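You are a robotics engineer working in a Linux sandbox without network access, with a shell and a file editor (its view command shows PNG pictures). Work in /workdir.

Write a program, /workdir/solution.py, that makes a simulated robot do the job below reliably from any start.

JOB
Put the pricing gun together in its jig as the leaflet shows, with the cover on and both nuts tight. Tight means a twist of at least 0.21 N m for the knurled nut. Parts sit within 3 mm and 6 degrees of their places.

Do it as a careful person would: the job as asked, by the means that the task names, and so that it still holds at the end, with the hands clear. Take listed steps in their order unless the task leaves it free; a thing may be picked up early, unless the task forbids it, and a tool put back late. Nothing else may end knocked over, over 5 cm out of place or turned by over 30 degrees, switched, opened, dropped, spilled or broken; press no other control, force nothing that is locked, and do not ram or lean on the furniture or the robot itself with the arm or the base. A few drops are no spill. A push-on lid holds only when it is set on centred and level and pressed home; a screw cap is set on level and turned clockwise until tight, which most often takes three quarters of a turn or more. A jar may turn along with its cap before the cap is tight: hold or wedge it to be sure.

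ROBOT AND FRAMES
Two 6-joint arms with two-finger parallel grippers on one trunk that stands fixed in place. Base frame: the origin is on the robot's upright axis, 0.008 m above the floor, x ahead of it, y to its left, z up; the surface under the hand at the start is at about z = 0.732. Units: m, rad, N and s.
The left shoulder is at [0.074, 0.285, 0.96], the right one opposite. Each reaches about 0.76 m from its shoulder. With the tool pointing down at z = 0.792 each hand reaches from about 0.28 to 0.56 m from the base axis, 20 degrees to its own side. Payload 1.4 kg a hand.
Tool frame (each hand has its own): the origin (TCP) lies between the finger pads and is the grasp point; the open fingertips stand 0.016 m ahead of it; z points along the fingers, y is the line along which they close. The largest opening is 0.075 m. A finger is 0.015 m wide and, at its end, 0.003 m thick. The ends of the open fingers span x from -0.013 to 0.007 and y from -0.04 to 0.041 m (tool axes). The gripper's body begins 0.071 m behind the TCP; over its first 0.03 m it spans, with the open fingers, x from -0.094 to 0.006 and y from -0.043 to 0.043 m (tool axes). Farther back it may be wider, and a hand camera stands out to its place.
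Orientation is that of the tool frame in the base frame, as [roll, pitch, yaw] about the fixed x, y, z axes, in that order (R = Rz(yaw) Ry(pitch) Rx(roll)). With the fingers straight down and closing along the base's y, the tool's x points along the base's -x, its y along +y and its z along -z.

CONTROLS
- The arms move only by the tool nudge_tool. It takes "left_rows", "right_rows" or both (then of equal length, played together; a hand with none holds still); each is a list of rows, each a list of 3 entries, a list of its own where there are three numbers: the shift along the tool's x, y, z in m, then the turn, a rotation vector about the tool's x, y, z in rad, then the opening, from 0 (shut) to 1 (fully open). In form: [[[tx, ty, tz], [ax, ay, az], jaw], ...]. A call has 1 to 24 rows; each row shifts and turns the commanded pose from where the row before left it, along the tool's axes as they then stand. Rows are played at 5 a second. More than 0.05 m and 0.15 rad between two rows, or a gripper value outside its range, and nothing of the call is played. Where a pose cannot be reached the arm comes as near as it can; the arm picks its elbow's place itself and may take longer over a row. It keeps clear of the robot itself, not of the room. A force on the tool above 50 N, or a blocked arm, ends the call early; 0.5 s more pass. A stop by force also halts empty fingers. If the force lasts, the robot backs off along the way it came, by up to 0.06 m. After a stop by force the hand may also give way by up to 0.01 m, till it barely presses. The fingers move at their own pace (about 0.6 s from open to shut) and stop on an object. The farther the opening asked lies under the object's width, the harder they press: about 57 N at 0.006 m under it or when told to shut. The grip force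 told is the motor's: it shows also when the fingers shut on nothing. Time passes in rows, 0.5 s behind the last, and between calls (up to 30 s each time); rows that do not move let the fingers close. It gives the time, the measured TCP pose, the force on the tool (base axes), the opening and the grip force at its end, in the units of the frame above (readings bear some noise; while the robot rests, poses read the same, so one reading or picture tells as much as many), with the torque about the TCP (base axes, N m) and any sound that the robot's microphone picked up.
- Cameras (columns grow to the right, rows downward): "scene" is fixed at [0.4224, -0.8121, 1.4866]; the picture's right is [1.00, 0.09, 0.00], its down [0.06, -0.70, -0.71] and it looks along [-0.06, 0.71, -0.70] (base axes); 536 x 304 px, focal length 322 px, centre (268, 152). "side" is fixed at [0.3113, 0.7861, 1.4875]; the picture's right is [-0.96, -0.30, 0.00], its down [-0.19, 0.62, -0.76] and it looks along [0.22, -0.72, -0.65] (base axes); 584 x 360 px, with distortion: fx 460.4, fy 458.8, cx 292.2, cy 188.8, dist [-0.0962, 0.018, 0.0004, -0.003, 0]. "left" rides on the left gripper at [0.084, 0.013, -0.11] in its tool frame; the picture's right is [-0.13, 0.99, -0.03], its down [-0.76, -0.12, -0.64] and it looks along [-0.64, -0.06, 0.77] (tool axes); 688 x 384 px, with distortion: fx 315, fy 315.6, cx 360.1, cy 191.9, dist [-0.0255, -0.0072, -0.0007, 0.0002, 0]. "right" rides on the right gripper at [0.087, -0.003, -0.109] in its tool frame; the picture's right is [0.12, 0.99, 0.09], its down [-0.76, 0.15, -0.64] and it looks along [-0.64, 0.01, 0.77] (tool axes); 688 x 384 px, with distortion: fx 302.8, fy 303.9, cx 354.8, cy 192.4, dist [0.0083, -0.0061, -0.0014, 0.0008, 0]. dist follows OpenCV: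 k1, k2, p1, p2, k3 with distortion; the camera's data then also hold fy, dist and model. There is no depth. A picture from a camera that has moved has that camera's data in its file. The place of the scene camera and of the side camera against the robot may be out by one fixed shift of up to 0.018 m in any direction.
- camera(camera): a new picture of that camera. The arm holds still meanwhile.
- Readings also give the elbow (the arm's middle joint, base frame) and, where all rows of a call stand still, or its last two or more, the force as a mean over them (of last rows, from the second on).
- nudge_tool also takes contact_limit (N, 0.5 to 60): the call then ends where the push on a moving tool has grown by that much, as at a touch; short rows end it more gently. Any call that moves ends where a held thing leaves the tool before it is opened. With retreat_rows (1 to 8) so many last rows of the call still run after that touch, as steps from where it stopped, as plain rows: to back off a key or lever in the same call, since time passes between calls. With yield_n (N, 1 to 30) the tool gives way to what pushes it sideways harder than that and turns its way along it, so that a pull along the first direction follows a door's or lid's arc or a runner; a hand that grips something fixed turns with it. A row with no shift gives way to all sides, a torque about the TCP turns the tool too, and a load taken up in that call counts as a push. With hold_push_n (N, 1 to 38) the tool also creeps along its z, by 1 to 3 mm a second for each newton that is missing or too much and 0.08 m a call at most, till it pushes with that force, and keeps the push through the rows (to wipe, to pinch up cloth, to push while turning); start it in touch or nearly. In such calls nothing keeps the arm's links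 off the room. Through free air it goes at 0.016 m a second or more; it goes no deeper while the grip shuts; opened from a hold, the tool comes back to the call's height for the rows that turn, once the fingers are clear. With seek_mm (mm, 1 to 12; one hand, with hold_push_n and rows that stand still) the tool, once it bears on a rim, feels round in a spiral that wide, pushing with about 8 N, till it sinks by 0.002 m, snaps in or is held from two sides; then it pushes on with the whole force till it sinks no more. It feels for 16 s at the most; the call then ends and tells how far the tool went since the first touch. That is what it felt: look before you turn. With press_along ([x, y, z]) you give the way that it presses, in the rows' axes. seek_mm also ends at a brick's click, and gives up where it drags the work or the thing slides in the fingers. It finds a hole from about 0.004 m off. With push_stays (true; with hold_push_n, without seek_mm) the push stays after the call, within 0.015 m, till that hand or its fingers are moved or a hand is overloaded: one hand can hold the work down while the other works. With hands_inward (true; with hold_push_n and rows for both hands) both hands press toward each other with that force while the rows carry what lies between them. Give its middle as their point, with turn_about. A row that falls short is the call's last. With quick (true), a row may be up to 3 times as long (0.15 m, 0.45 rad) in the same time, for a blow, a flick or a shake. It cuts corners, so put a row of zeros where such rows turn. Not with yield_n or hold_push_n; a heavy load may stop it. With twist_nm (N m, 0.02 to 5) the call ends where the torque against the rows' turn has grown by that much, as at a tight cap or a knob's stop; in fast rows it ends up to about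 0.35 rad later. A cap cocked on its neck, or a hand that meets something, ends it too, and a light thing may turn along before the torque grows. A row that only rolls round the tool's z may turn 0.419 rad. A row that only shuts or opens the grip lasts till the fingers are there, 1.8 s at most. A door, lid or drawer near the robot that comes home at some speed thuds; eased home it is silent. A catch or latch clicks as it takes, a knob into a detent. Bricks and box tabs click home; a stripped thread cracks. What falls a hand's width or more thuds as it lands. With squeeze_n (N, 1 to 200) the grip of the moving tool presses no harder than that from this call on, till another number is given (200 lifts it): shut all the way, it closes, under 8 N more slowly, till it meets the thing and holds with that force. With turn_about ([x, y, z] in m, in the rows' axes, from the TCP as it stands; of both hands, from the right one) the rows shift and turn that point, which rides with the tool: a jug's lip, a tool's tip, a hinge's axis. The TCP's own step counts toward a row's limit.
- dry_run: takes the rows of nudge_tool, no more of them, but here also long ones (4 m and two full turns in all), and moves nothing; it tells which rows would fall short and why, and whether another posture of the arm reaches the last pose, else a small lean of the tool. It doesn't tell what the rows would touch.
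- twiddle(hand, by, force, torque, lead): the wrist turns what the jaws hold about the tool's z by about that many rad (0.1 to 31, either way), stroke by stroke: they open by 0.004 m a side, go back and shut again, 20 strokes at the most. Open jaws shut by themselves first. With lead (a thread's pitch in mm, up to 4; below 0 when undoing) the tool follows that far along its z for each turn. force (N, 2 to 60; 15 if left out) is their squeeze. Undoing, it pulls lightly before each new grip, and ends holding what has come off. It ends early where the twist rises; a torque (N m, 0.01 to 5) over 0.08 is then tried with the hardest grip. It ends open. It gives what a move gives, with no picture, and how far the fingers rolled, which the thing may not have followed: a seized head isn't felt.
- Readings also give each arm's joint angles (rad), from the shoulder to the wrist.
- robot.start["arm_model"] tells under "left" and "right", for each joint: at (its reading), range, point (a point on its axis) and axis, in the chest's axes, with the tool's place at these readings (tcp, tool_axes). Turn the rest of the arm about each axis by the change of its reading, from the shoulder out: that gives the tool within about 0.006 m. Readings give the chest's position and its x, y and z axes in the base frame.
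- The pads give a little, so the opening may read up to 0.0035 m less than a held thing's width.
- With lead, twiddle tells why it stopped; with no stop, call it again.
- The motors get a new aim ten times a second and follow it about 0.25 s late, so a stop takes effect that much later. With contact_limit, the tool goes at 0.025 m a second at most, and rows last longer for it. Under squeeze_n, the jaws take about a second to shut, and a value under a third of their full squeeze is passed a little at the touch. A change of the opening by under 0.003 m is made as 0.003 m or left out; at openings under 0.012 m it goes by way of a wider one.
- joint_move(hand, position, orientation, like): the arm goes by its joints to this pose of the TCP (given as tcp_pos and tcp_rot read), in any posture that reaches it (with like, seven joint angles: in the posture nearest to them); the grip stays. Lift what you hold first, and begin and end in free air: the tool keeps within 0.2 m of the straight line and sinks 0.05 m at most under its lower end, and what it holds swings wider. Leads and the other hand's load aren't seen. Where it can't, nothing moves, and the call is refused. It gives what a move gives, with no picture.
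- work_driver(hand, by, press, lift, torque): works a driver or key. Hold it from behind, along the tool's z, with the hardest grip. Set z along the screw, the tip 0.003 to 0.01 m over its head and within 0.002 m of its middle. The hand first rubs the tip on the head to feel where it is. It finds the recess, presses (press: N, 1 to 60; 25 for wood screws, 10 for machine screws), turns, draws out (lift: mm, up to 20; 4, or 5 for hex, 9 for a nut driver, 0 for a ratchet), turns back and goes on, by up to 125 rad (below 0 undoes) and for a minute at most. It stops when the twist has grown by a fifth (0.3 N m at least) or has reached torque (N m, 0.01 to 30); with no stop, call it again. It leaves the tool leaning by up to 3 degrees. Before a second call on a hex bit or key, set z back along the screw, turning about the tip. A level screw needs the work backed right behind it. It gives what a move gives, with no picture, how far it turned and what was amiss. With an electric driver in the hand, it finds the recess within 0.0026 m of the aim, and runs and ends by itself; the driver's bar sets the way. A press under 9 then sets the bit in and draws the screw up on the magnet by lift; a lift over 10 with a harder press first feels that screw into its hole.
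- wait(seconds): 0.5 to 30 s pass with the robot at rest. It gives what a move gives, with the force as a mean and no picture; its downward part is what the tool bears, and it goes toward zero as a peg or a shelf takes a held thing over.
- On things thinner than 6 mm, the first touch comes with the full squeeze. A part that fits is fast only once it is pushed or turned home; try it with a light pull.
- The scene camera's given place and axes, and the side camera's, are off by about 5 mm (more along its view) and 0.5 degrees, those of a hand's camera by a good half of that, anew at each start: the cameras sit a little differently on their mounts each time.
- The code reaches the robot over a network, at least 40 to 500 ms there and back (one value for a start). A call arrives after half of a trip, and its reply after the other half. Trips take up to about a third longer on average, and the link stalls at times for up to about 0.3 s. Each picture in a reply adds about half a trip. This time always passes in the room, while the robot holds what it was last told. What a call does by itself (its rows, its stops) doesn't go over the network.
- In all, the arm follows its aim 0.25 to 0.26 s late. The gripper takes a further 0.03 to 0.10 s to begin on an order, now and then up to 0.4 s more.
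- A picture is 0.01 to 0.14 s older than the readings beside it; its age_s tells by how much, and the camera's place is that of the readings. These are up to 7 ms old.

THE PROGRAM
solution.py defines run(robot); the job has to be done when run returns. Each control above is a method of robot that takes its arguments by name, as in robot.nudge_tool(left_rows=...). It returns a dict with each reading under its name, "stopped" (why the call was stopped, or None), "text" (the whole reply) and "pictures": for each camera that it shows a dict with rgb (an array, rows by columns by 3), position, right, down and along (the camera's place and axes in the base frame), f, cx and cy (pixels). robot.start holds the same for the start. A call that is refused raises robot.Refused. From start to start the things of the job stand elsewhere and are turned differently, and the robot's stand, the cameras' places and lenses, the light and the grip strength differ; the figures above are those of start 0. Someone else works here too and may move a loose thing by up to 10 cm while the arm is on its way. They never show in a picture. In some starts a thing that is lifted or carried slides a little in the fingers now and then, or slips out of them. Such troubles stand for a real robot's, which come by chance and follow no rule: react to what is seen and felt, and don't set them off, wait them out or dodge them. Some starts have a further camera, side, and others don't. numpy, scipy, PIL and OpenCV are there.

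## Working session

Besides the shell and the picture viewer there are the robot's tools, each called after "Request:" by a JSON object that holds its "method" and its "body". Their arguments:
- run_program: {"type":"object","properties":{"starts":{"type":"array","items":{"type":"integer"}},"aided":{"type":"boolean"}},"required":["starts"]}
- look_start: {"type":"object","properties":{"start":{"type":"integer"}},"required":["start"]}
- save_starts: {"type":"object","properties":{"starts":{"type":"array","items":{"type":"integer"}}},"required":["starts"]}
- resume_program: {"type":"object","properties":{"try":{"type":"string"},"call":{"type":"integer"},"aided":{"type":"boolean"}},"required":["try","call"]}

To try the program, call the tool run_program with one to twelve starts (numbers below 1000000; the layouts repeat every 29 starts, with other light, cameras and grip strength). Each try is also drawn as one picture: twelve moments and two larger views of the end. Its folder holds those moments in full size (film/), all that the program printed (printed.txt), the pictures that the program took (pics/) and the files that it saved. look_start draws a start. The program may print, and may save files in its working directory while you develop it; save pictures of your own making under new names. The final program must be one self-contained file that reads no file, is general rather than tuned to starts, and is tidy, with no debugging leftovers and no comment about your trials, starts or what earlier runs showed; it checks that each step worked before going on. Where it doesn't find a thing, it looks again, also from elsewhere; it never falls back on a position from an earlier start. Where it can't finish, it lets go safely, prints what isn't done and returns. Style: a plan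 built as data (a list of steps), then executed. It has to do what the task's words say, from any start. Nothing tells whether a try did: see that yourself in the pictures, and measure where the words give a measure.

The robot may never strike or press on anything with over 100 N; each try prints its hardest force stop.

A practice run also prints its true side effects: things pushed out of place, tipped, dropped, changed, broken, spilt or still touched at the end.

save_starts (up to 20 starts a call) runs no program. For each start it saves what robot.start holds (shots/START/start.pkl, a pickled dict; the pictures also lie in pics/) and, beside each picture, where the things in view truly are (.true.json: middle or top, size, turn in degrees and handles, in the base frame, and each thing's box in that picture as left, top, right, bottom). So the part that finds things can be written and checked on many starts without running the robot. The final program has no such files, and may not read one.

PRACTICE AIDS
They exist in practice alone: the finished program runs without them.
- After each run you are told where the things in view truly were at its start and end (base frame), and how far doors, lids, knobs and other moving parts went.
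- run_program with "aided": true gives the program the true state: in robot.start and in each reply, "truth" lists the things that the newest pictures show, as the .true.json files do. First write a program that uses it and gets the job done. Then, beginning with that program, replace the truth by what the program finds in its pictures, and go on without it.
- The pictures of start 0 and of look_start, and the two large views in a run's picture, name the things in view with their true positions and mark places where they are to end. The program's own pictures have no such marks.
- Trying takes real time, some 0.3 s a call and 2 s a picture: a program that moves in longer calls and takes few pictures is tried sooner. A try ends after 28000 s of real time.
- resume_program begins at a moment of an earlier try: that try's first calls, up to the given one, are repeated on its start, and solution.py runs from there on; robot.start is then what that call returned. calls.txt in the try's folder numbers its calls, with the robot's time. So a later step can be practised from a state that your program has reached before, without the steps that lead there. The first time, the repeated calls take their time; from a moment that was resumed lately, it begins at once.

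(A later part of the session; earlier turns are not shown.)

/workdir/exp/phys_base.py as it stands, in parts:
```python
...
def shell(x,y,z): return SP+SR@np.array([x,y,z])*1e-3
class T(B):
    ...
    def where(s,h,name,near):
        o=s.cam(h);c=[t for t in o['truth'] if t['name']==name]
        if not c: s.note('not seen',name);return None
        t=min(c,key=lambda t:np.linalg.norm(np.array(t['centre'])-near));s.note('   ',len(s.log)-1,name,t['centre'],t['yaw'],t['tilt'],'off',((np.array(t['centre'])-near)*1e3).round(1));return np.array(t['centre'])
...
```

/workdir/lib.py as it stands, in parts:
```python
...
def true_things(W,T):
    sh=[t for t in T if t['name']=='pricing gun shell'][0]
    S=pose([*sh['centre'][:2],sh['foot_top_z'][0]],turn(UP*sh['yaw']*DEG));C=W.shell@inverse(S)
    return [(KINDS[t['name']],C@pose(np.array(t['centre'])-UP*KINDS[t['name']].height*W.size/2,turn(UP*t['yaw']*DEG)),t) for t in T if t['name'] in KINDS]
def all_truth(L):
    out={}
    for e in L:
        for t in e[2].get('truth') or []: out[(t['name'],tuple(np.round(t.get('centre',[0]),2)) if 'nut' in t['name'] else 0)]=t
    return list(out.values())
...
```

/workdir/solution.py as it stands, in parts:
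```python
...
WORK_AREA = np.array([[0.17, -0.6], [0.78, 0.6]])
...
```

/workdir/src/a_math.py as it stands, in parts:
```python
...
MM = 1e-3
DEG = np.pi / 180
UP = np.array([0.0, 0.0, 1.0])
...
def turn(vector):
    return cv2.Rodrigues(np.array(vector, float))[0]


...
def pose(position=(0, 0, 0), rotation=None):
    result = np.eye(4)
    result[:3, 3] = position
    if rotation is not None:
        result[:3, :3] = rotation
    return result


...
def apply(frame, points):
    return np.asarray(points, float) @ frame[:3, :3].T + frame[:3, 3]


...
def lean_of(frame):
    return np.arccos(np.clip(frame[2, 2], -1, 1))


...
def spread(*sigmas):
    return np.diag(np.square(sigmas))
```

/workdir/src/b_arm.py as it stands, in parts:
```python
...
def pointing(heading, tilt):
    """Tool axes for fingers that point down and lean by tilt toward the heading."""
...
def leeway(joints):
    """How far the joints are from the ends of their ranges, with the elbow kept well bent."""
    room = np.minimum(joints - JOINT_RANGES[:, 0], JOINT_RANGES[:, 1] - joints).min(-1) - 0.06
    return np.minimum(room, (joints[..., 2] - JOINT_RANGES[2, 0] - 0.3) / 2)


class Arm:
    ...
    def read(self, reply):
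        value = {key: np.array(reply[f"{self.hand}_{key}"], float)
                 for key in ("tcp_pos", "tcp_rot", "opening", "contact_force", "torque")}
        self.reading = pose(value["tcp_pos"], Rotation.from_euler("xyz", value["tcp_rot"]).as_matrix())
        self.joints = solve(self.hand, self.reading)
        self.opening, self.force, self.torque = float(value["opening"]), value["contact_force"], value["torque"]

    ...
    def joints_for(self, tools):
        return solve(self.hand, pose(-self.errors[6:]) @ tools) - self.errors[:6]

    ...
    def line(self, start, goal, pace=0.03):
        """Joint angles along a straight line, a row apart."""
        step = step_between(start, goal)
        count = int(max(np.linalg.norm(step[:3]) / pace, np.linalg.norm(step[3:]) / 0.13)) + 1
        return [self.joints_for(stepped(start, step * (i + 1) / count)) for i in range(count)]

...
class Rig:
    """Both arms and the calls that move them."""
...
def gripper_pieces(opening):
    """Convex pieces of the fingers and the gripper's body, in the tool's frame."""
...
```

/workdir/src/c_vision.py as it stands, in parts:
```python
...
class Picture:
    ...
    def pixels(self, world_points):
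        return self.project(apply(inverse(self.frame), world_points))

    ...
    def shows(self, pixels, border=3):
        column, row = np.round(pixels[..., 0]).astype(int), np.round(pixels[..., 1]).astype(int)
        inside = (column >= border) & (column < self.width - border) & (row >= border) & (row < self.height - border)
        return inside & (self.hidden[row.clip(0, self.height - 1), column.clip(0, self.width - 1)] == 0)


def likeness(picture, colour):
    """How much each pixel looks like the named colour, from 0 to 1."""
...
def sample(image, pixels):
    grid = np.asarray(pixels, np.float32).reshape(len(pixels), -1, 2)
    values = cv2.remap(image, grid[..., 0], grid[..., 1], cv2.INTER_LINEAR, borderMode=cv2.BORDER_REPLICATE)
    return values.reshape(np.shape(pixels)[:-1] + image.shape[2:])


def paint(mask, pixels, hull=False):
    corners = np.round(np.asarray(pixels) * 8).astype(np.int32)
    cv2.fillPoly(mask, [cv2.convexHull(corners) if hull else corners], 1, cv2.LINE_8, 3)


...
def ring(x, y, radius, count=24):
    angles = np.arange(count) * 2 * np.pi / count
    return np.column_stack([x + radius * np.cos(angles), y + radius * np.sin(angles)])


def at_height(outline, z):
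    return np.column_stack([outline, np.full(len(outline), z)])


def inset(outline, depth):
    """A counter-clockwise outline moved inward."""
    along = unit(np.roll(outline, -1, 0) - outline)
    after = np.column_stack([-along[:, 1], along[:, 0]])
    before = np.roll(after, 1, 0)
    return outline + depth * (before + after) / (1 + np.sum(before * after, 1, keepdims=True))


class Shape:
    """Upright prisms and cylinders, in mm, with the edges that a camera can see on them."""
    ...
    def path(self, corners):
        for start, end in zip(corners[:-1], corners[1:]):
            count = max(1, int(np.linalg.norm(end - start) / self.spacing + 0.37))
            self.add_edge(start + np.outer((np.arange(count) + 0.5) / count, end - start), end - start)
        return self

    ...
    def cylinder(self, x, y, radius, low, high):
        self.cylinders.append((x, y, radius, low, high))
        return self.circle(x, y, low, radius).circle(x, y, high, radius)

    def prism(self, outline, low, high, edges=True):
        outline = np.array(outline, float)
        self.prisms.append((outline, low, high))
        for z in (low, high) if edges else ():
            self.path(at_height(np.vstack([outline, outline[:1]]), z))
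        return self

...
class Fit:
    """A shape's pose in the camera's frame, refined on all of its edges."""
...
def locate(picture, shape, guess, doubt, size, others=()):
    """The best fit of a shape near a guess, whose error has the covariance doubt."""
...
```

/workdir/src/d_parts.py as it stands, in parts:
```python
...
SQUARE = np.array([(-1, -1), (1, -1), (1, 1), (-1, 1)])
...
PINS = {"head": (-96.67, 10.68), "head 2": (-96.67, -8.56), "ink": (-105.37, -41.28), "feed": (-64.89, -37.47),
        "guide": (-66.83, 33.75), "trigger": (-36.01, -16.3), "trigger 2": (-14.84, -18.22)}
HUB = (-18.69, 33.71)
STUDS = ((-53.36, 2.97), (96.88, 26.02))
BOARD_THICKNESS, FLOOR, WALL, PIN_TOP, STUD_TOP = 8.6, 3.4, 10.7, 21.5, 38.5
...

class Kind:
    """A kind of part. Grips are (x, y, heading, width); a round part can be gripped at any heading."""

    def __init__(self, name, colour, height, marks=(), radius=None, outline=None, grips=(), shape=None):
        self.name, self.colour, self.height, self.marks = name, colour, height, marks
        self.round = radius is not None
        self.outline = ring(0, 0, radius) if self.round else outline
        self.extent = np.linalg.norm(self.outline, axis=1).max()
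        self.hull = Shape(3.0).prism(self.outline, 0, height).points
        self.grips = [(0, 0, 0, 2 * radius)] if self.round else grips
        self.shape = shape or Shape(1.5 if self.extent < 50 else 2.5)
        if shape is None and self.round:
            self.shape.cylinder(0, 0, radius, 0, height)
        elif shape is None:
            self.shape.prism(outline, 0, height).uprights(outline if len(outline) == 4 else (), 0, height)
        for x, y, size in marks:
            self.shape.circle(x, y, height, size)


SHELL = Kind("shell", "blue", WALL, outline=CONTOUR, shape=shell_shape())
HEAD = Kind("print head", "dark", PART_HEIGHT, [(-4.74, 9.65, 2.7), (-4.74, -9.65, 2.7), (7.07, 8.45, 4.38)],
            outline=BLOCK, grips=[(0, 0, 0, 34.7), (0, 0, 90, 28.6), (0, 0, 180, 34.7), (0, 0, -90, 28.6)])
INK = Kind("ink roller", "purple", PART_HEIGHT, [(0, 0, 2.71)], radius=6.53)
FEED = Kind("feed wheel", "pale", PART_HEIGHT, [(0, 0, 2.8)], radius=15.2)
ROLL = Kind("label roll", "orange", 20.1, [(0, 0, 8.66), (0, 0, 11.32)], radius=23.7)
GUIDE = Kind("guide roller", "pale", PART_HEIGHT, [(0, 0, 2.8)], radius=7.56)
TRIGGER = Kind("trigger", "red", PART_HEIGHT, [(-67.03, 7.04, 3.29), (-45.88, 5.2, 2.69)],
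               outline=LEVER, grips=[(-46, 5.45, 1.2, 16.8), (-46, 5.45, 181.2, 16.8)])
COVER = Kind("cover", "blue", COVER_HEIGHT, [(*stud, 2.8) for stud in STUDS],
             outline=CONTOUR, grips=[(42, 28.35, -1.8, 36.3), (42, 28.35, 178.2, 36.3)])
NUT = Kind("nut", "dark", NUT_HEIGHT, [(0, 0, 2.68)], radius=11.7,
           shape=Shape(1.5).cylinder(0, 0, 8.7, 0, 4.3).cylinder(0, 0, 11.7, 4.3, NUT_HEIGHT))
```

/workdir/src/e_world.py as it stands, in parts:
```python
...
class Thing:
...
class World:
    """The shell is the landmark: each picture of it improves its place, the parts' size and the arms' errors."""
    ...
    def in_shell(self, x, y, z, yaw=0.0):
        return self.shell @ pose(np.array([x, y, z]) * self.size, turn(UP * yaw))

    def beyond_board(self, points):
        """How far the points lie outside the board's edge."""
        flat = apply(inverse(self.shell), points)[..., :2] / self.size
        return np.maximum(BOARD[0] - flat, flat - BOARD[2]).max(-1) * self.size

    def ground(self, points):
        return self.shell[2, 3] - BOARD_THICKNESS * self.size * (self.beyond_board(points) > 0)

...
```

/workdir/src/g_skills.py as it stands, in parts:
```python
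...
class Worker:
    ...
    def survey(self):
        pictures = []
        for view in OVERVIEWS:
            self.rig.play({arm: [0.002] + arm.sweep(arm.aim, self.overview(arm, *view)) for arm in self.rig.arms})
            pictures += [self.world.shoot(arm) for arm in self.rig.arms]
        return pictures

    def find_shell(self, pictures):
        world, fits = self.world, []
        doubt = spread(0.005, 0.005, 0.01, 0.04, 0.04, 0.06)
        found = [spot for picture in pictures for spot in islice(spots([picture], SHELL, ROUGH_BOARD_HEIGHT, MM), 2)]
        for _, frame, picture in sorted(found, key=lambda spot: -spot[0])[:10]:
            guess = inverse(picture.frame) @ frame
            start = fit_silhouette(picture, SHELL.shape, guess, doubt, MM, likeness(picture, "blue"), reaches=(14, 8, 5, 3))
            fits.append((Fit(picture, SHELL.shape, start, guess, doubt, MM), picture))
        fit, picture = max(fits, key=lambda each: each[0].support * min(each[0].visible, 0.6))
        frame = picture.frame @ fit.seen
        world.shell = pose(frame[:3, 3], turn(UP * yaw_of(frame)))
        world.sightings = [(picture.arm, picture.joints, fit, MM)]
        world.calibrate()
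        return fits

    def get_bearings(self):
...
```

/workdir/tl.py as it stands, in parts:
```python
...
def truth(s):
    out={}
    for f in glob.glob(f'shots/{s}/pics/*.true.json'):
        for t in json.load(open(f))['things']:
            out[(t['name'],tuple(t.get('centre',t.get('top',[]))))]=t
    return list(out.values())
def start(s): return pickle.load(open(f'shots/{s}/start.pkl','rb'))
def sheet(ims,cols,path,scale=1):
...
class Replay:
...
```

View /workdir/v/a.png

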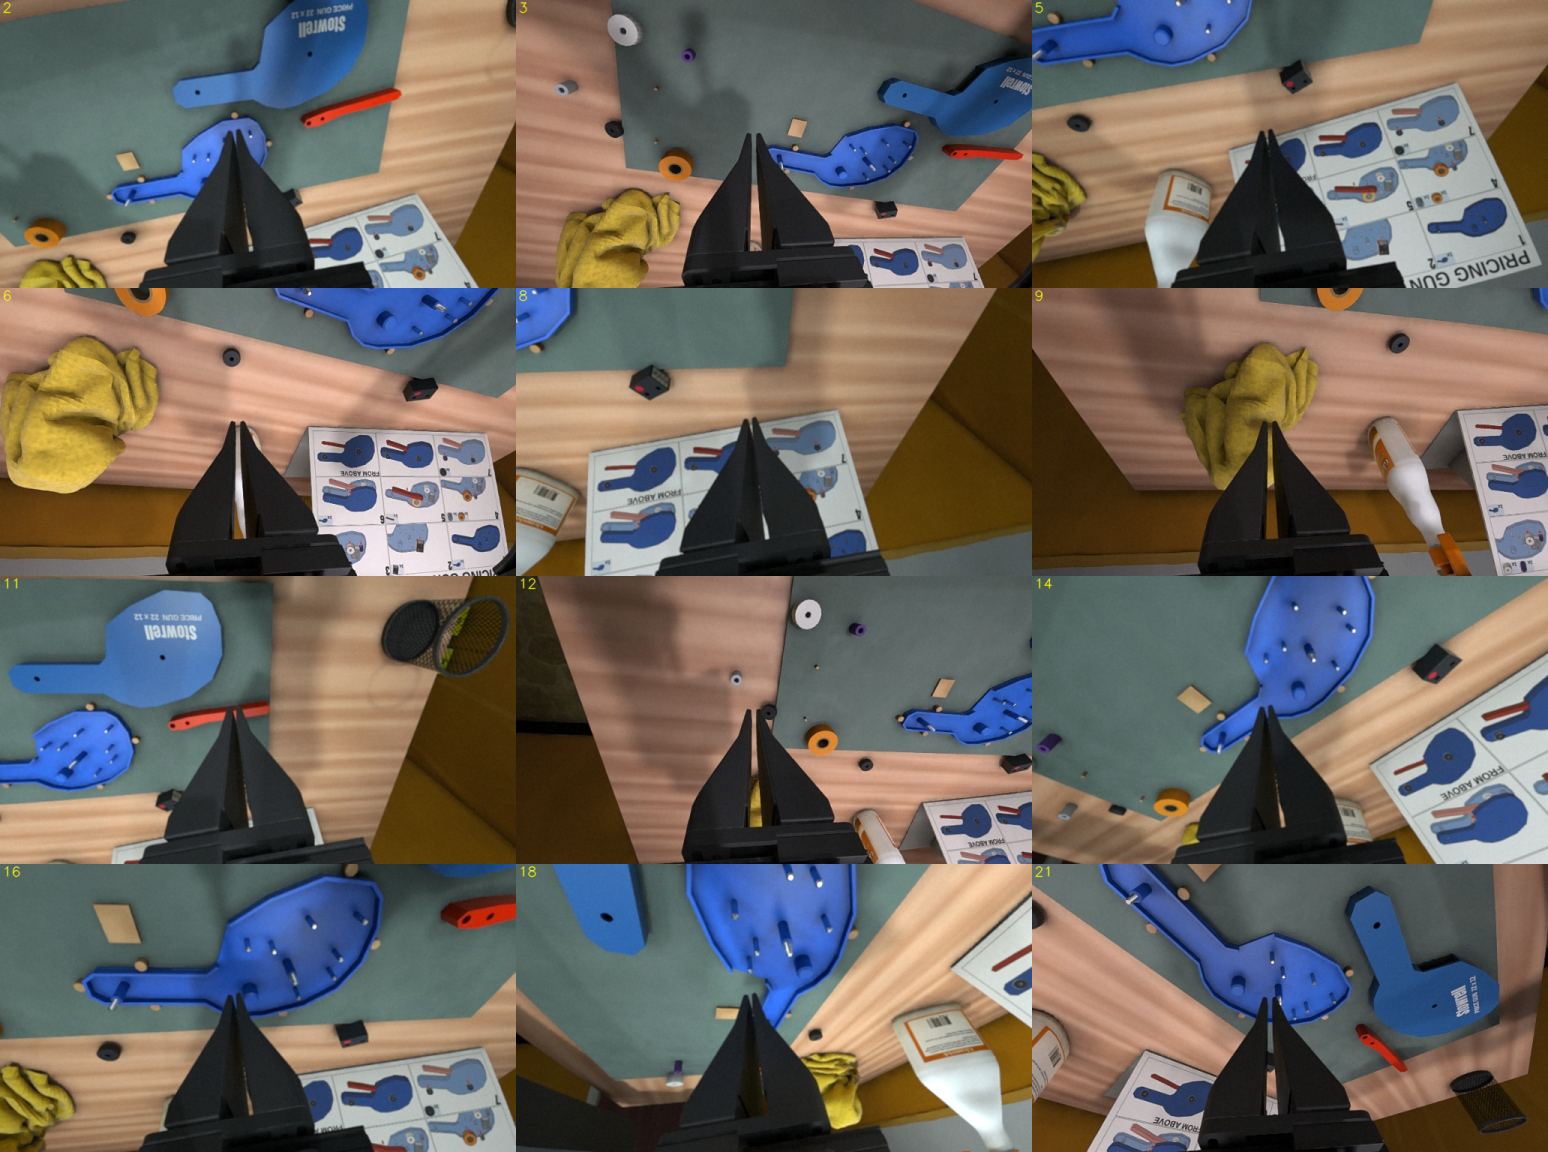

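```bash
cd /workdir && export OMP_NUM_THREADS=1 OPENBLAS_NUM_THREADS=1 && cat > exp/fs.py <<'E'
import sys,time; sys.path.insert(0,'.')
from lib import *
for d in sys.argv[1:]:
    r=Replay(d);w=Worker(r);P=w.survey();t0=time.time();F=w.find_shell(P)
    sh=[t for t in all_truth(r.L[:r.k]) if t['name']=='pricing gun shell'][0]
    print(d[-7:],'%.1fs'%(time.time()-t0),'err %.0f'%(1e3*np.linalg.norm(w.world.shell[:2,3]-sh['centre'][:2])),' '.join('[%d e%.0f s%.2f v%.2f]'%(P.index(p),1e3*np.linalg.norm((p.frame@f.seen)[:2,3]-sh['centre'][:2]),f.support,f.visible) for f,p in F))
E
python3 exp/fs.py runs/011_start*
```

```text
start11 1.5s err 26 [2 e8 s0.79 v0.95] [6 e31 s0.73 v1.00] [0 e174 s0.25 v0.84] [6 e209 s0.25 v0.82] [2 e112 s0.12 v1.00] [0 e242 s0.10 v0.99] [4 e103 s0.12 v0.93] [3 e48 s0.18 v0.90] [1 e69 s0.21 v0.91] [4 e24 s0.15 v0.81]
start12 1.5s err 15 [6 e218 s0.21 v1.00] [6 e25 s0.77 v1.00] [3 e15 s0.88 v0.87] [2 e15 s0.80 v0.82] [0 e214 s0.23 v0.94] [0 e255 s0.09 v1.00] [2 e108 s0.19 v0.93] [3 e80 s0.14 v1.00] [4 e115 s0.10 v0.93] [4 e170 s0.16 v1.00]
start14 1.5s err 6 [3 e3 s0.92 v1.00] [6 e279 s0.23 v1.00] [7 e8 s0.82 v0.87] [3 e100 s0.17 v1.00] [2 e3 s0.84 v0.84] [1 e181 s0.15 v0.97] [0 e285 s0.26 v0.81] [2 e94 s0.23 v0.95] [6 e117 s0.22 v1.00] [0 e190 s0.15 v0.90]
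start16 1.6s err 209 [6 e189 s0.25 v1.00] [0 e189 s0.23 v0.90] [1 e43 s0.24 v1.00] [6 e96 s0.23 v1.00] [1 e96 s0.24 v1.00] [7 e46 s0.25 v0.88] [0 e221 s0.10 v1.00] [7 e57 s0.15 v0.99] [3 e300 s0.19 v1.00] [2 e361 s0.19 v1.00]
_start2 1.5s err 7 [4 e19 s0.82 v1.00] [2 e15 s0.83 v1.00] [0 e199 s0.24 v1.00] [6 e194 s0.24 v0.97] [6 e172 s0.12 v1.00] [4 e101 s0.20 v1.00] [0 e187 s0.14 v0.96] [2 e87 s0.17 v1.00] [3 e39 s0.28 v0.87] [1 e197 s0.14 v0.91]
start21 1.5s err 1 [6 e4 s0.81 v1.00] [1 e23 s0.77 v0.98] [0 e218 s0.26 v0.83] [3 e49 s0.19 v0.89] [1 e81 s0.24 v1.00] [6 e116 s0.16 v1.00] [0 e218 s0.14 v1.00] [3 e93 s0.15 v0.93] [7 e90 s0.20 v0.88] [2 e258 s0.13 v1.00]
start23 1.5s err 18 [3 e15 s0.88 v1.00] [2 e16 s0.78 v0.92] [1 e144 s0.25 v1.00] [6 e165 s0.25 v1.00] [0 e153 s0.25 v0.93] [3 e108 s0.23 v1.00] [7 e34 s0.75 v1.00] [6 e238 s0.10 v1.00] [2 e89 s0.16 v0.96] [1 e206 s0.15 v1.00]
start26 1.5s err 6 [6 e194 s0.24 v1.00] [0 e214 s0.21 v0.98] [3 e15 s0.81 v1.00] [1 e209 s0.26 v1.00] [4 e5 s0.74 v1.00] [2 e17 s0.75 v1.00] [4 e106 s0.20 v1.00] [0 e257 s0.13 v1.00] [6 e53 s0.22 v1.00] [3 e84 s0.20 v1.00]
start27 1.5s err 18 [0 e207 s0.24 v1.00] [6 e209 s0.26 v1.00] [3 e8 s0.89 v1.00] [1 e198 s0.27 v0.99] [6 e9 s0.74 v1.00] [0 e280 s0.14 v1.00] [2 e10 s0.78 v0.84] [3 e63 s0.14 v1.00] [7 e52 s0.28 v0.84] [2 e110 s0.21 v0.93]
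_start6 1.5s err 10 [0 e245 s0.27 v0.97] [1 e245 s0.21 v0.91] [6 e18 s0.77 v1.00] [3 e13 s0.90 v0.97] [7 e15 s0.76 v0.98] [6 e249 s0.23 v0.93] [0 e292 s0.11 v1.00] [2 e8 s0.84 v0.79] [3 e89 s0.16 v1.00] [1 e113 s0.14 v0.99]
```

```bash
cd /workdir && export OMP_NUM_THREADS=1 OPENBLAS_NUM_THREADS=1 && python3 - <<'E'
s=open('src/g_skills.py').read()
s=s.replace("doubt = spread(0.005, 0.005, 0.01, 0.04, 0.04, 0.06)","doubt = spread(0.012, 0.012, 0.012, 0.04, 0.04, 0.12)")
s=s.replace("""likeness(picture, "blue"), reaches=(14, 8, 5, 3))
            fits.append((Fit(picture, SHELL.shape, start, guess, doubt, MM), picture))""","""likeness(picture, "blue"))
            fits.append((locate(picture, SHELL.shape, start, doubt / 6, MM), picture))""")
s=s.replace("key=lambda spot: -spot[0])[:10]","key=lambda spot: -spot[0])[:14]")
open('src/g_skills.py','w').write(s)
E
python3 exp/fs.py runs/011_start* | sed -E 's/\[[0-9] e[0-9]{3} s0\.[0-2][0-9] v[0-9.]+\]//g'
```

```text
start11 2.5s err 11 [2 e8 s0.79 v0.95] [6 e31 s0.73 v1.00]     [4 e99 s0.13 v0.91] [3 e22 s0.87 v0.68] [1 e56 s0.27 v0.91] [4 e13 s0.44 v0.64] [3 e47 s0.16 v0.87] [1 e92 s0.20 v0.83] 
start12 2.7s err 15  [6 e25 s0.77 v1.00] [3 e15 s0.88 v0.87] [2 e15 s0.80 v0.82]    [3 e75 s0.19 v0.94] [4 e98 s0.15 v0.85]   [1 e80 s0.21 v0.67] [7 e72 s0.12 v0.97] 
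start14 2.6s err 6 [3 e3 s0.92 v1.00]  [7 e8 s0.83 v0.88] [3 e98 s0.20 v1.00] [2 e3 s0.85 v0.84]   [2 e95 s0.23 v0.92]    [7 e9 s0.76 v0.87]  
start16 2.5s err 17   [1 e13 s0.86 v0.91]  [1 e99 s0.23 v1.00] [7 e13 s0.83 v0.77]  [7 e23 s0.17 v0.87]      
_start2 2.5s err 7 [4 e19 s0.82 v1.00] [2 e15 s0.83 v1.00]      [2 e95 s0.20 v1.00] [3 e1 s0.82 v0.86]  [3 e1 s0.82 v0.85]   [7 e51 s0.14 v0.96]
start21 2.6s err 27 [6 e4 s0.81 v1.00] [1 e23 s0.78 v0.98]  [3 e13 s0.85 v0.82] [1 e94 s0.23 v1.00]   [3 e98 s0.18 v0.92] [7 e33 s0.52 v0.71]   [2 e73 s0.14 v1.00] [7 e89 s0.21 v0.82] 
start23 2.6s err 18 [3 e15 s0.88 v1.00] [2 e16 s0.78 v0.92]     [7 e34 s0.76 v1.00]  [2 e97 s0.18 v0.93]   [7 e79 s0.27 v1.00] [4 e88 s0.13 v0.91] [5 e92 s0.13 v0.81]
start26 2.5s err 6   [3 e15 s0.81 v1.00]  [4 e5 s0.75 v1.00] [2 e17 s0.75 v1.00]   [6 e6 s0.73 v1.00] [3 e77 s0.26 v1.00] [7 e21 s0.73 v0.82]   [7 e45 s0.48 v0.83]
start27 2.7s err 18   [3 e8 s0.89 v1.00]  [6 e9 s0.74 v1.00]  [2 e10 s0.78 v0.82] [3 e84 s0.17 v1.00] [7 e16 s0.80 v0.78]   [7 e22 s0.50 v0.75] [4 e80 s0.14 v0.61] 
_start6 2.7s err 10   [6 e18 s0.77 v1.00] [3 e13 s0.90 v0.98] [7 e15 s0.76 v0.97]   [2 e8 s0.84 v0.79] [3 e94 s0.18 v1.00]   [7 e15 s0.76 v0.98]  [4 e92 s0.17 v0.65]
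```

```bash
cd /workdir && export OMP_NUM_THREADS=1 OPENBLAS_NUM_THREADS=1 && cat > exp/orth.py <<'E'
import sys; sys.path.insert(0,'.')
from lib import *
ims=[]
for d in sys.argv[1:]:
    r=Replay(d);w=Worker(r);P=w.get_bearings();W=w.world
    x=np.arange(-160,345,0.66);y=np.arange(110,-130,-0.66)
    g=np.stack(np.broadcast_arrays(x,y[:,None],6.0),-1)*W.size
    g=apply(W.shell,g);acc=[]
    for p in P:
        px=p.pixels(g);v=sample(p.rgb.astype(np.float32),px);v[~p.shows(px)]=np.nan;acc.append(v)
    im=np.nan_to_num(np.nanmedian(acc,0)).astype(np.uint8)[...,::-1].copy()
    for X in range(-150,350,50): cv2.line(im,(int((X+160)/.66),0),(int((X+160)/.66),999),(255,255,255),1);cv2.putText(im,str(X),(int((X+160)/.66)+2,12),0,0.4,(0,0,0))
    for Y in range(-100,110,50): cv2.line(im,(0,int((110-Y)/.66)),(999,int((110-Y)/.66)),(255,255,255),1);cv2.putText(im,str(Y),(2,int((110-Y)/.66)+12),0,0.4,(0,255,255))
    ims.append(im)
sheet(ims,2,'v/a.png')
E
python3 exp/orth.py runs/011_start{14,23,27,6} 2>/dev/null; python3 -c "
from tl import *
for t in truth(0): print({k:v for k,v in t.items() if k not in('box',)})" | cut -c1-260 | head -30
```

```text
{'name': 'price label roll', 'centre': [0.363, -0.187, 0.751], 'size': [0.048, 0.047, 0.021], 'yaw': -55.0, 'tilt': 0, 'foot_top_z': [0.741, 0.762]}
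{'name': 'guide roller', 'centre': [0.34, -0.393, 0.751], 'size': [0.015, 0.015, 0.021], 'yaw': 67.0, 'tilt': 0, 'foot_top_z': [0.741, 0.762]}
{'name': 'feed wheel', 'centre': [0.381, -0.32, 0.751], 'size': [0.031, 0.031, 0.021], 'yaw': -53.0, 'tilt': 0, 'foot_top_z': [0.741, 0.762]}
{'name': 'ink roller', 'centre': [0.553, -0.267, 0.751], 'size': [0.013, 0.013, 0.021], 'yaw': -139.0, 'tilt': 0, 'foot_top_z': [0.741, 0.762]}
{'name': 'print head', 'centre': [0.6, 0.05, 0.748], 'size': [0.029, 0.035, 0.021], 'yaw': 65.0, 'tilt': 16, 'foot_top_z': [0.732, 0.764]}
{'name': 'trigger lever', 'centre': [0.454, 0.132, 0.751], 'size': [0.15, 0.028, 0.021], 'yaw': 66.0, 'tilt': 0, 'foot_top_z': [0.741, 0.762]}
{'name': 'pricing gun cover', 'centre': [0.287, 0.044, 0.75], 'size': [0.255, 0.137, 0.018], 'yaw': -103.0, 'tilt': 0, 'foot_top_z': [0.741, 0.759]}
{'name': 'knurled nut', 'centre': [0.427, -0.279, 0.747], 'size': [0.024, 0.024, 0.013], 'yaw': 95.0, 'tilt': 0, 'foot_top_z': [0.741, 0.754]}
{'name': 'knurled nut', 'centre': [0.571, -0.447, 0.739], 'size': [0.024, 0.024, 0.013], 'yaw': 139.0, 'tilt': 0, 'foot_top_z': [0.732, 0.745]}
{'name': 'pricing gun parts board', 'centre': [0.422, -0.079, 0.741], 'size': [0.674, 0.318, 0.017], 'yaw': -92.0, 'tilt': 0, 'foot_top_z': [0.732, 0.749]}
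{'name': 'pricing gun shell', 'centre': [0.483, -0.083, 0.76], 'size': [0.255, 0.137, 0.039], 'yaw': -92.0, 'tilt': 0, 'foot_top_z': [0.741, 0.779]}
```

View /workdir/v/a.png

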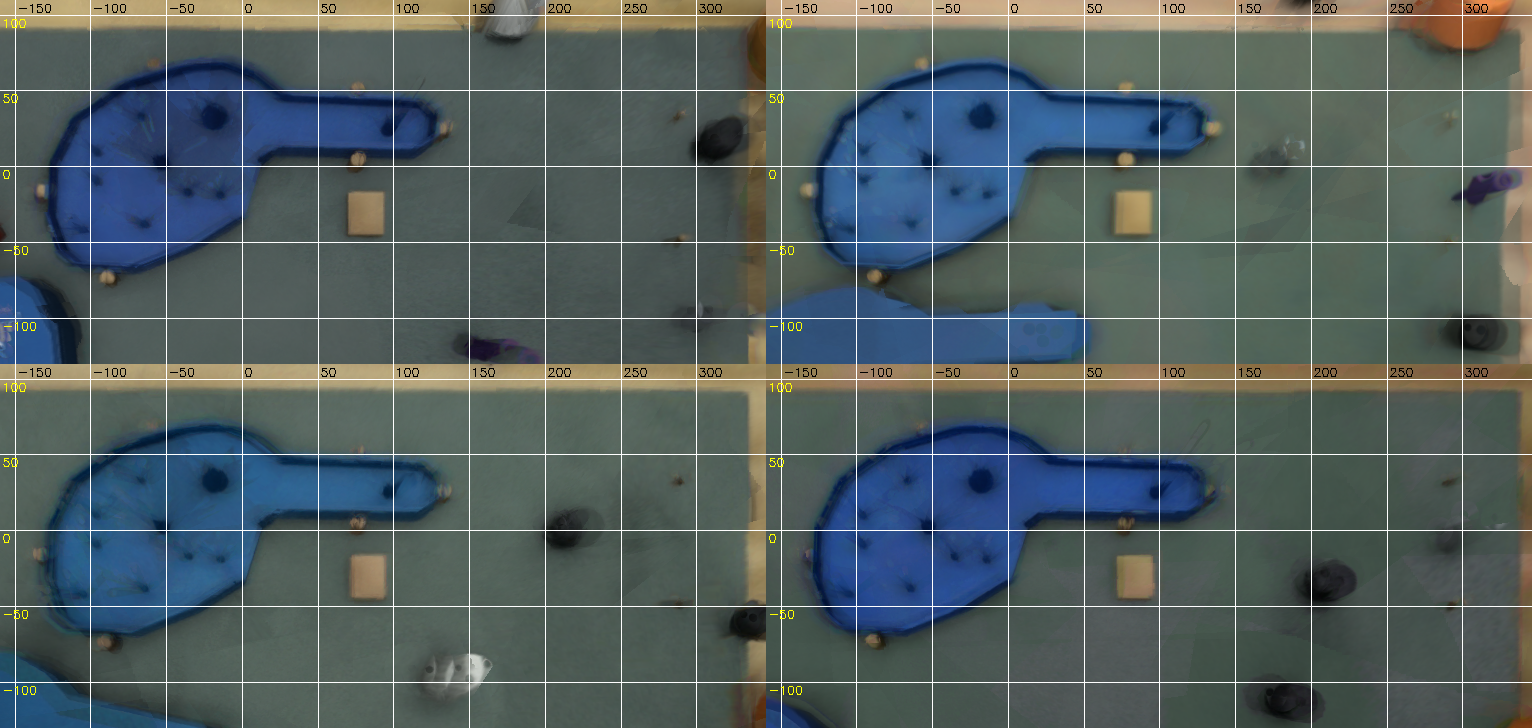

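```bash
cd /workdir && export OMP_NUM_THREADS=1 OPENBLAS_NUM_THREADS=1 && python3 - <<'E'
s=open('src/d_parts.py').read()
s=s.replace('''class Kind:
    """A kind of part. Grips are (x, y, heading, width); a round part can be gripped at any heading."""

    def __init__(self, name, colour, height, marks=(), radius=None, outline=None, grips=(), shape=None):
        self.name, self.colour, self.height, self.marks = name, colour, height, marks
''','''def jig_shape():
    shape = Shape().prism(SQUARE * [11.6, 14.4] + [82, -31], 0, FLOOR)
    for peg in ((-132.5, -15.5), (-88.5, -72.7), (-58, 66.3), (76.5, 50.5), (76.5, 4), (132.2, 24.6)):
        shape.cylinder(*peg, 4.8, 0, 8.6)
    return shape.cylinder(289, 33, 2.5, 0, 8.6).cylinder(289, -49, 2.5, 0, 8.6)


class Kind:
    """A kind of part. Grips are (x, y, heading, width); the fingertips stop spare mm above its foot."""

    def __init__(self, name, colour, height, marks=(), radius=None, outline=None, grips=(), spare=8.5, shape=None):
        self.name, self.colour, self.height, self.marks, self.spare = name, colour, height, marks, spare
''')
s=s.replace('SHELL = Kind(','JIG = jig_shape()\nSHELL = Kind(')
s=s.replace("(42, 28.35, 178.2, 36.3)])","(42, 28.35, 178.2, 36.3)], spare=3.0)")
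s=s.replace("radius=11.7,\n","radius=11.7, spare=3.0,\n")
open('src/d_parts.py','w').write(s)
E
cat > src/f_plan.py <<'E'


# ---------------------------------------------------------------- choosing grasps

TILTS = np.arange(-10, 56, 5) * DEG
HEADINGS = np.arange(-180, 180, 10) * DEG
PAD_POINT = 0.011
TRAVEL_HEIGHT = 0.085
MARGINS = {1: 40.0, 2: 4.0, 4: 1.2, 7: 0.4}
PICK_GAP, RELEASE_GAP = 0.016, 0.008


def hand_points(opening):
    """Points all over the fingers, the gripper's body and its camera."""
    camera = np.array([(x, y, z) for x in (62, 104) for y in (-30, 30) for z in (-88, -130)]) * MM
    shares = np.linspace(0, 1, 7)[:, None, None]
    points = []
    for piece in gripper_pieces(opening) + [camera]:
        first, second = np.triu_indices(len(piece), 1)
        points.append((piece[first] + shares * (piece[second] - piece[first])).reshape(-1, 3))
    return np.unique(np.vstack(points).round(4), axis=0)


class Relief:
    """The height of everything known on the table, widened by several margins."""
    CELL = 1.5 * MM

    def __init__(self, world, but=None):
        x, y = (np.arange(*ends, self.CELL) for ends in WORK_AREA.T)
        heights = world.ground(np.stack(np.broadcast_arrays(x, y[:, None], 0), -1)).astype(np.float32)
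        solids = [(SHELL.shape, world.shell), (JIG, world.shell)]
        solids += [(thing.kind.shape, thing.frame) for thing in world.things if thing is not but and thing.frame is not None]
        for shape, frame in solids:
            for outline, low, high in shape.prisms + [(ring(*round_[:3]), *round_[3:]) for round_ in shape.cylinders]:
                for z in (low, high):
                    corners = apply(frame, at_height(outline, z) * world.size)
                    mask = np.zeros(heights.shape, np.uint8)
                    paint(mask, (corners[:, :2] - WORK_AREA[0]) / self.CELL)
                    np.maximum(heights, corners[:, 2].max(), out=heights, where=mask > 0)
        self.heights = [cv2.dilate(heights, cv2.getStructuringElement(cv2.MORPH_ELLIPSE, (2 * cells + 1,) * 2))
                        for cells in MARGINS]

    def crowding(self, points):
        """A cost for each set of points, the higher the nearer it comes to something."""
        column, row = np.moveaxis(np.round((points[..., :2] - WORK_AREA[0]) / self.CELL).astype(int), -1, 0)
        cells = np.ravel_multi_index((row, column), self.heights[0].shape, mode="clip")
        return sum(cost * np.any(points[..., 2] < heights.ravel()[cells], -1)
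                   for heights, cost in zip(self.heights, MARGINS.values()))


def grip_poses(kind, size):
    """The tool's poses in the part's frame, by grip, tilt and heading; a round part has every heading."""
    poses = []
    for x, y, heading, _ in kind.grips:
        axes = pointing(HEADINGS if kind.round else np.array([heading * DEG]), TILTS[:, None])
        tools = np.zeros(axes.shape[:2] + (4, 4)) + np.eye(4)
        tools[..., :3, :3] = axes
        tools[..., :2, 3] = np.array([x, y]) * size - PAD_POINT * axes[..., :2, 2]
        tools[..., 2, 3] = kind.spare * size - (axes[..., 2, :] @ gripper_pieces(0.0)[0].T).min(-1)
        poses.append(tools)
    return np.array(poses)


def strain(arm, tools, top):
    """A cost for each pose of the tool, the higher the nearer a joint comes to its end there or above it."""
    raised = tools.copy()
    raised[..., 2, 3] = top
    joints = arm.joints_for(tools)
    room = np.minimum(leeway(joints), leeway(arm.joints_for(raised)))
    return np.where(room > 0, 4 * np.exp(-np.abs(room) / 0.06) + 0.3 * joints[..., 5] ** 2, np.inf)


class Access:
    """How well each arm can hold a part at one place, by grip and tilt, each at its best heading."""

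    def __init__(self, world, relief, kind, frame, gap, fussy=False):
        self.tools = frame @ grip_poses(kind, world.size)
        costs = np.array([strain(arm, self.tools, world.shell[2, 3] + TRAVEL_HEIGHT) for arm in world.rig.arms])
        for index, (*_, width) in enumerate(kind.grips):
            reached = np.isfinite(costs[:, index]).any(0)
            tools = self.tools[index, reached].astype(np.float32)
            points = np.vstack([hand_points(width * world.size + gap)] + gripper_pieces(width * world.size)[:4])
            points = points.astype(np.float32) @ tools[:, :3, :3].transpose(0, 2, 1) + tools[:, None, :3, 3]
            costs[:, index, reached] += relief.crowding(points)
        costs += ((TILTS - 0.05) / (0.3 if fussy else 0.6))[:, None] ** 2
        self.headings, self.costs = costs.argmin(-1), costs.min(-1)

    def tool(self, arm, grip, tilt):
        return self.tools[grip, tilt, self.headings[arm, grip, tilt]]


class Transfer:
    """The best way to take a part at one place and put it down at another."""

    def __init__(self, world, kind, source, target):
        costs = source.costs + target.costs
        choice = np.unravel_index(costs.argmin(), costs.shape)
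        self.cost, self.arm, self.width = costs[choice], world.rig.arms[choice[0]], kind.grips[choice[1]][3] * world.size
        self.take, self.put = source.tool(*choice), target.tool(*choice)
        self.stopover = None


def free_places(world, relief, kind):
    """Poses on the board at which the part would lie clear of everything."""
    around = np.vstack([at_height(inset(kind.outline, -14), 1), kind.hull + UP, UP]) * world.size
    yaws = np.arange(0, 360, 360 if kind.round else 30) * DEG
    frames = [world.in_shell(x, y, 0, yaw) for x in range(-200, 201, 25) for y in range(-195, -20, 25)
              for yaw in yaws[:3 if kind is HEAD else None]]
    points = np.array([apply(frame, around) for frame in frames])
    clear = (relief.crowding(points) == 0) & (world.beyond_board(points).max(1) < 0.005)
    return sorted((frame for frame, ok in zip(frames, clear) if ok), key=lambda frame: np.hypot(frame[0, 3] - 0.33, frame[1, 3]))


def plan_transfer(world, thing, seat):
    """Straight to the seat, or first to a free place where that makes both moves much easier."""
    kind, relief = thing.kind, Relief(world, but=thing)
    source, target = Access(world, relief, kind, thing.frame, PICK_GAP), Access(world, relief, kind, seat, RELEASE_GAP, True)
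    best = Transfer(world, kind, source, target)
    least = best.cost - 5 + 30 * (lean_of(thing.frame) > 0.1)
    for frame in free_places(world, relief, kind)[:16 if kind.round else 40] if least > target.costs.min() + 1 else ():
        between = Access(world, relief, kind, frame, PICK_GAP)
        first = Transfer(world, kind, source, between)
        total = first.cost + Transfer(world, kind, between, target).cost
        if total < least:
            best, least, first.stopover = first, total, frame
    return best
E
sed -i '/^TRAVEL_HEIGHT = 0.085/d' src/g_skills.py
cat > exp/pl.py <<'E'
import sys,time; sys.path.insert(0,'.')
from lib import *
SEATS=[(HEAD,(-91.93,1.06,FLOOR,0)),(INK,(*PINS['ink'],FLOOR)),(FEED,(*PINS['feed'],FLOOR)),(ROLL,(*HUB,FLOOR)),(GUIDE,(*PINS['guide'],FLOOR)),(TRIGGER,(31.03,-23.38,FLOOR,-0.2*DEG)),(COVER,(0,0,WALL)),(NUT,(*STUDS[0],28.7)),(NUT,(*STUDS[1],28.7))]
class R: pass
for s in map(int,sys.argv[1:]):
    r=R();r.start=start(s);rig=Rig(r);W=World.__new__(World);W.rig=rig;T=truth(s)
    sh=[t for t in T if t['name']=='pricing gun shell'][0]
    W.shell=pose([*sh['centre'][:2],sh['foot_top_z'][0]],turn(UP*sh['yaw']*DEG));W.size=sh['size'][0]/255.1;W.things=[]
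    for k,F,t in true_things(W,T):
        th=Thing(k);th.frame=F;W.things.append(th)
    out=[];t0=time.time()
    for k,seat in SEATS:
        c=[t for t in W.things if t.kind is k and not t.fitted]
        if not c: out.append('-');continue
        th=c[0];S=W.in_shell(*seat);o=''
        for _ in range(3):
            tr=plan_transfer(W,th,S)
            o+='%s%d/%.0f'%(tr.arm.hand[0],round(np.arcsin(-tr.take[2,0])/DEG),tr.cost)
            if tr.stopover is None: break
            th.frame=tr.stopover;o+='>'
        out.append(o);th.frame=S;th.fitted=True
    print(s,' '.join(out),'%.0fs'%(time.time()-t0),flush=True)
E
python3 exp/pl.py $(seq 0 28)
```

```text
0 l30/2>r20/2 r15/2 r10/0 r15/1 r20/3 l25/5 r5/1 r15/1 r20/2 1s
1 l0/2 r25/4 r15/1 r20/2 r25/4 l0/1 l20/3 r20/2 r5/2 1s
2 l5/1 l5/2 l20/2 r15/0>l15/1 r45/3>l10/1 l15/2>l5/1 l25/4 r5/0>l10/1 l50/56 2s
3 l0/4 r15/2 r10/0 r15/1 r20/4 l10/2 l0/1>r5/1 r15/3 r5/0 1s
4 l10/1 r35/6 r30/4 r35/5 r25/1>l10/1 l15/1>l5/1 l25/4 l20/2 r40/7 1s
5 l5/1 l30/6 l5/0 l25/3 l5/0 l-10/3 l5/1 r35/5 r20/2 1s
6 l5/3 r25/4 r20/2 r25/3 r30/5 l0/1>l10/2 r20/2 r25/3 r10/1 1s
7 l10/1 r25/4 r25/2 r25/3 r30/6 l15/2 r30/4 r25/3 r15/1 1s
8 l-10/inf r30/5 r25/2 r30/3 r35/7 l15/2 r30/4 r30/4 r20/2 1s
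9 l-5/2 r25/5 r20/2 r25/3 l30/5 l-5/1 l10/1 l25/3 r10/1 1s
10 l5/2 r0/2 r10/1 r15/1 r20/3 l15/1>r5/1 r5/1 r15/1 r15/1 1s
11 l25/3 r-10/1>l5/1 l40/6 l30/4 l30/5 l5/1 l-10/6 r40/2>l10/1 r25/3 1sTraceback (most recent call last):
  File "/workdir/exp/pl.py", line 7, in <module>
    sh=[t for t in T if t['name']=='pricing gun shell'][0]
       ~~~~~~~~~~~~~~~~~~~~~~~~~~~~~~~~~~~~~~~~~~~~~~~~^^^
IndexError: list index out of range
```

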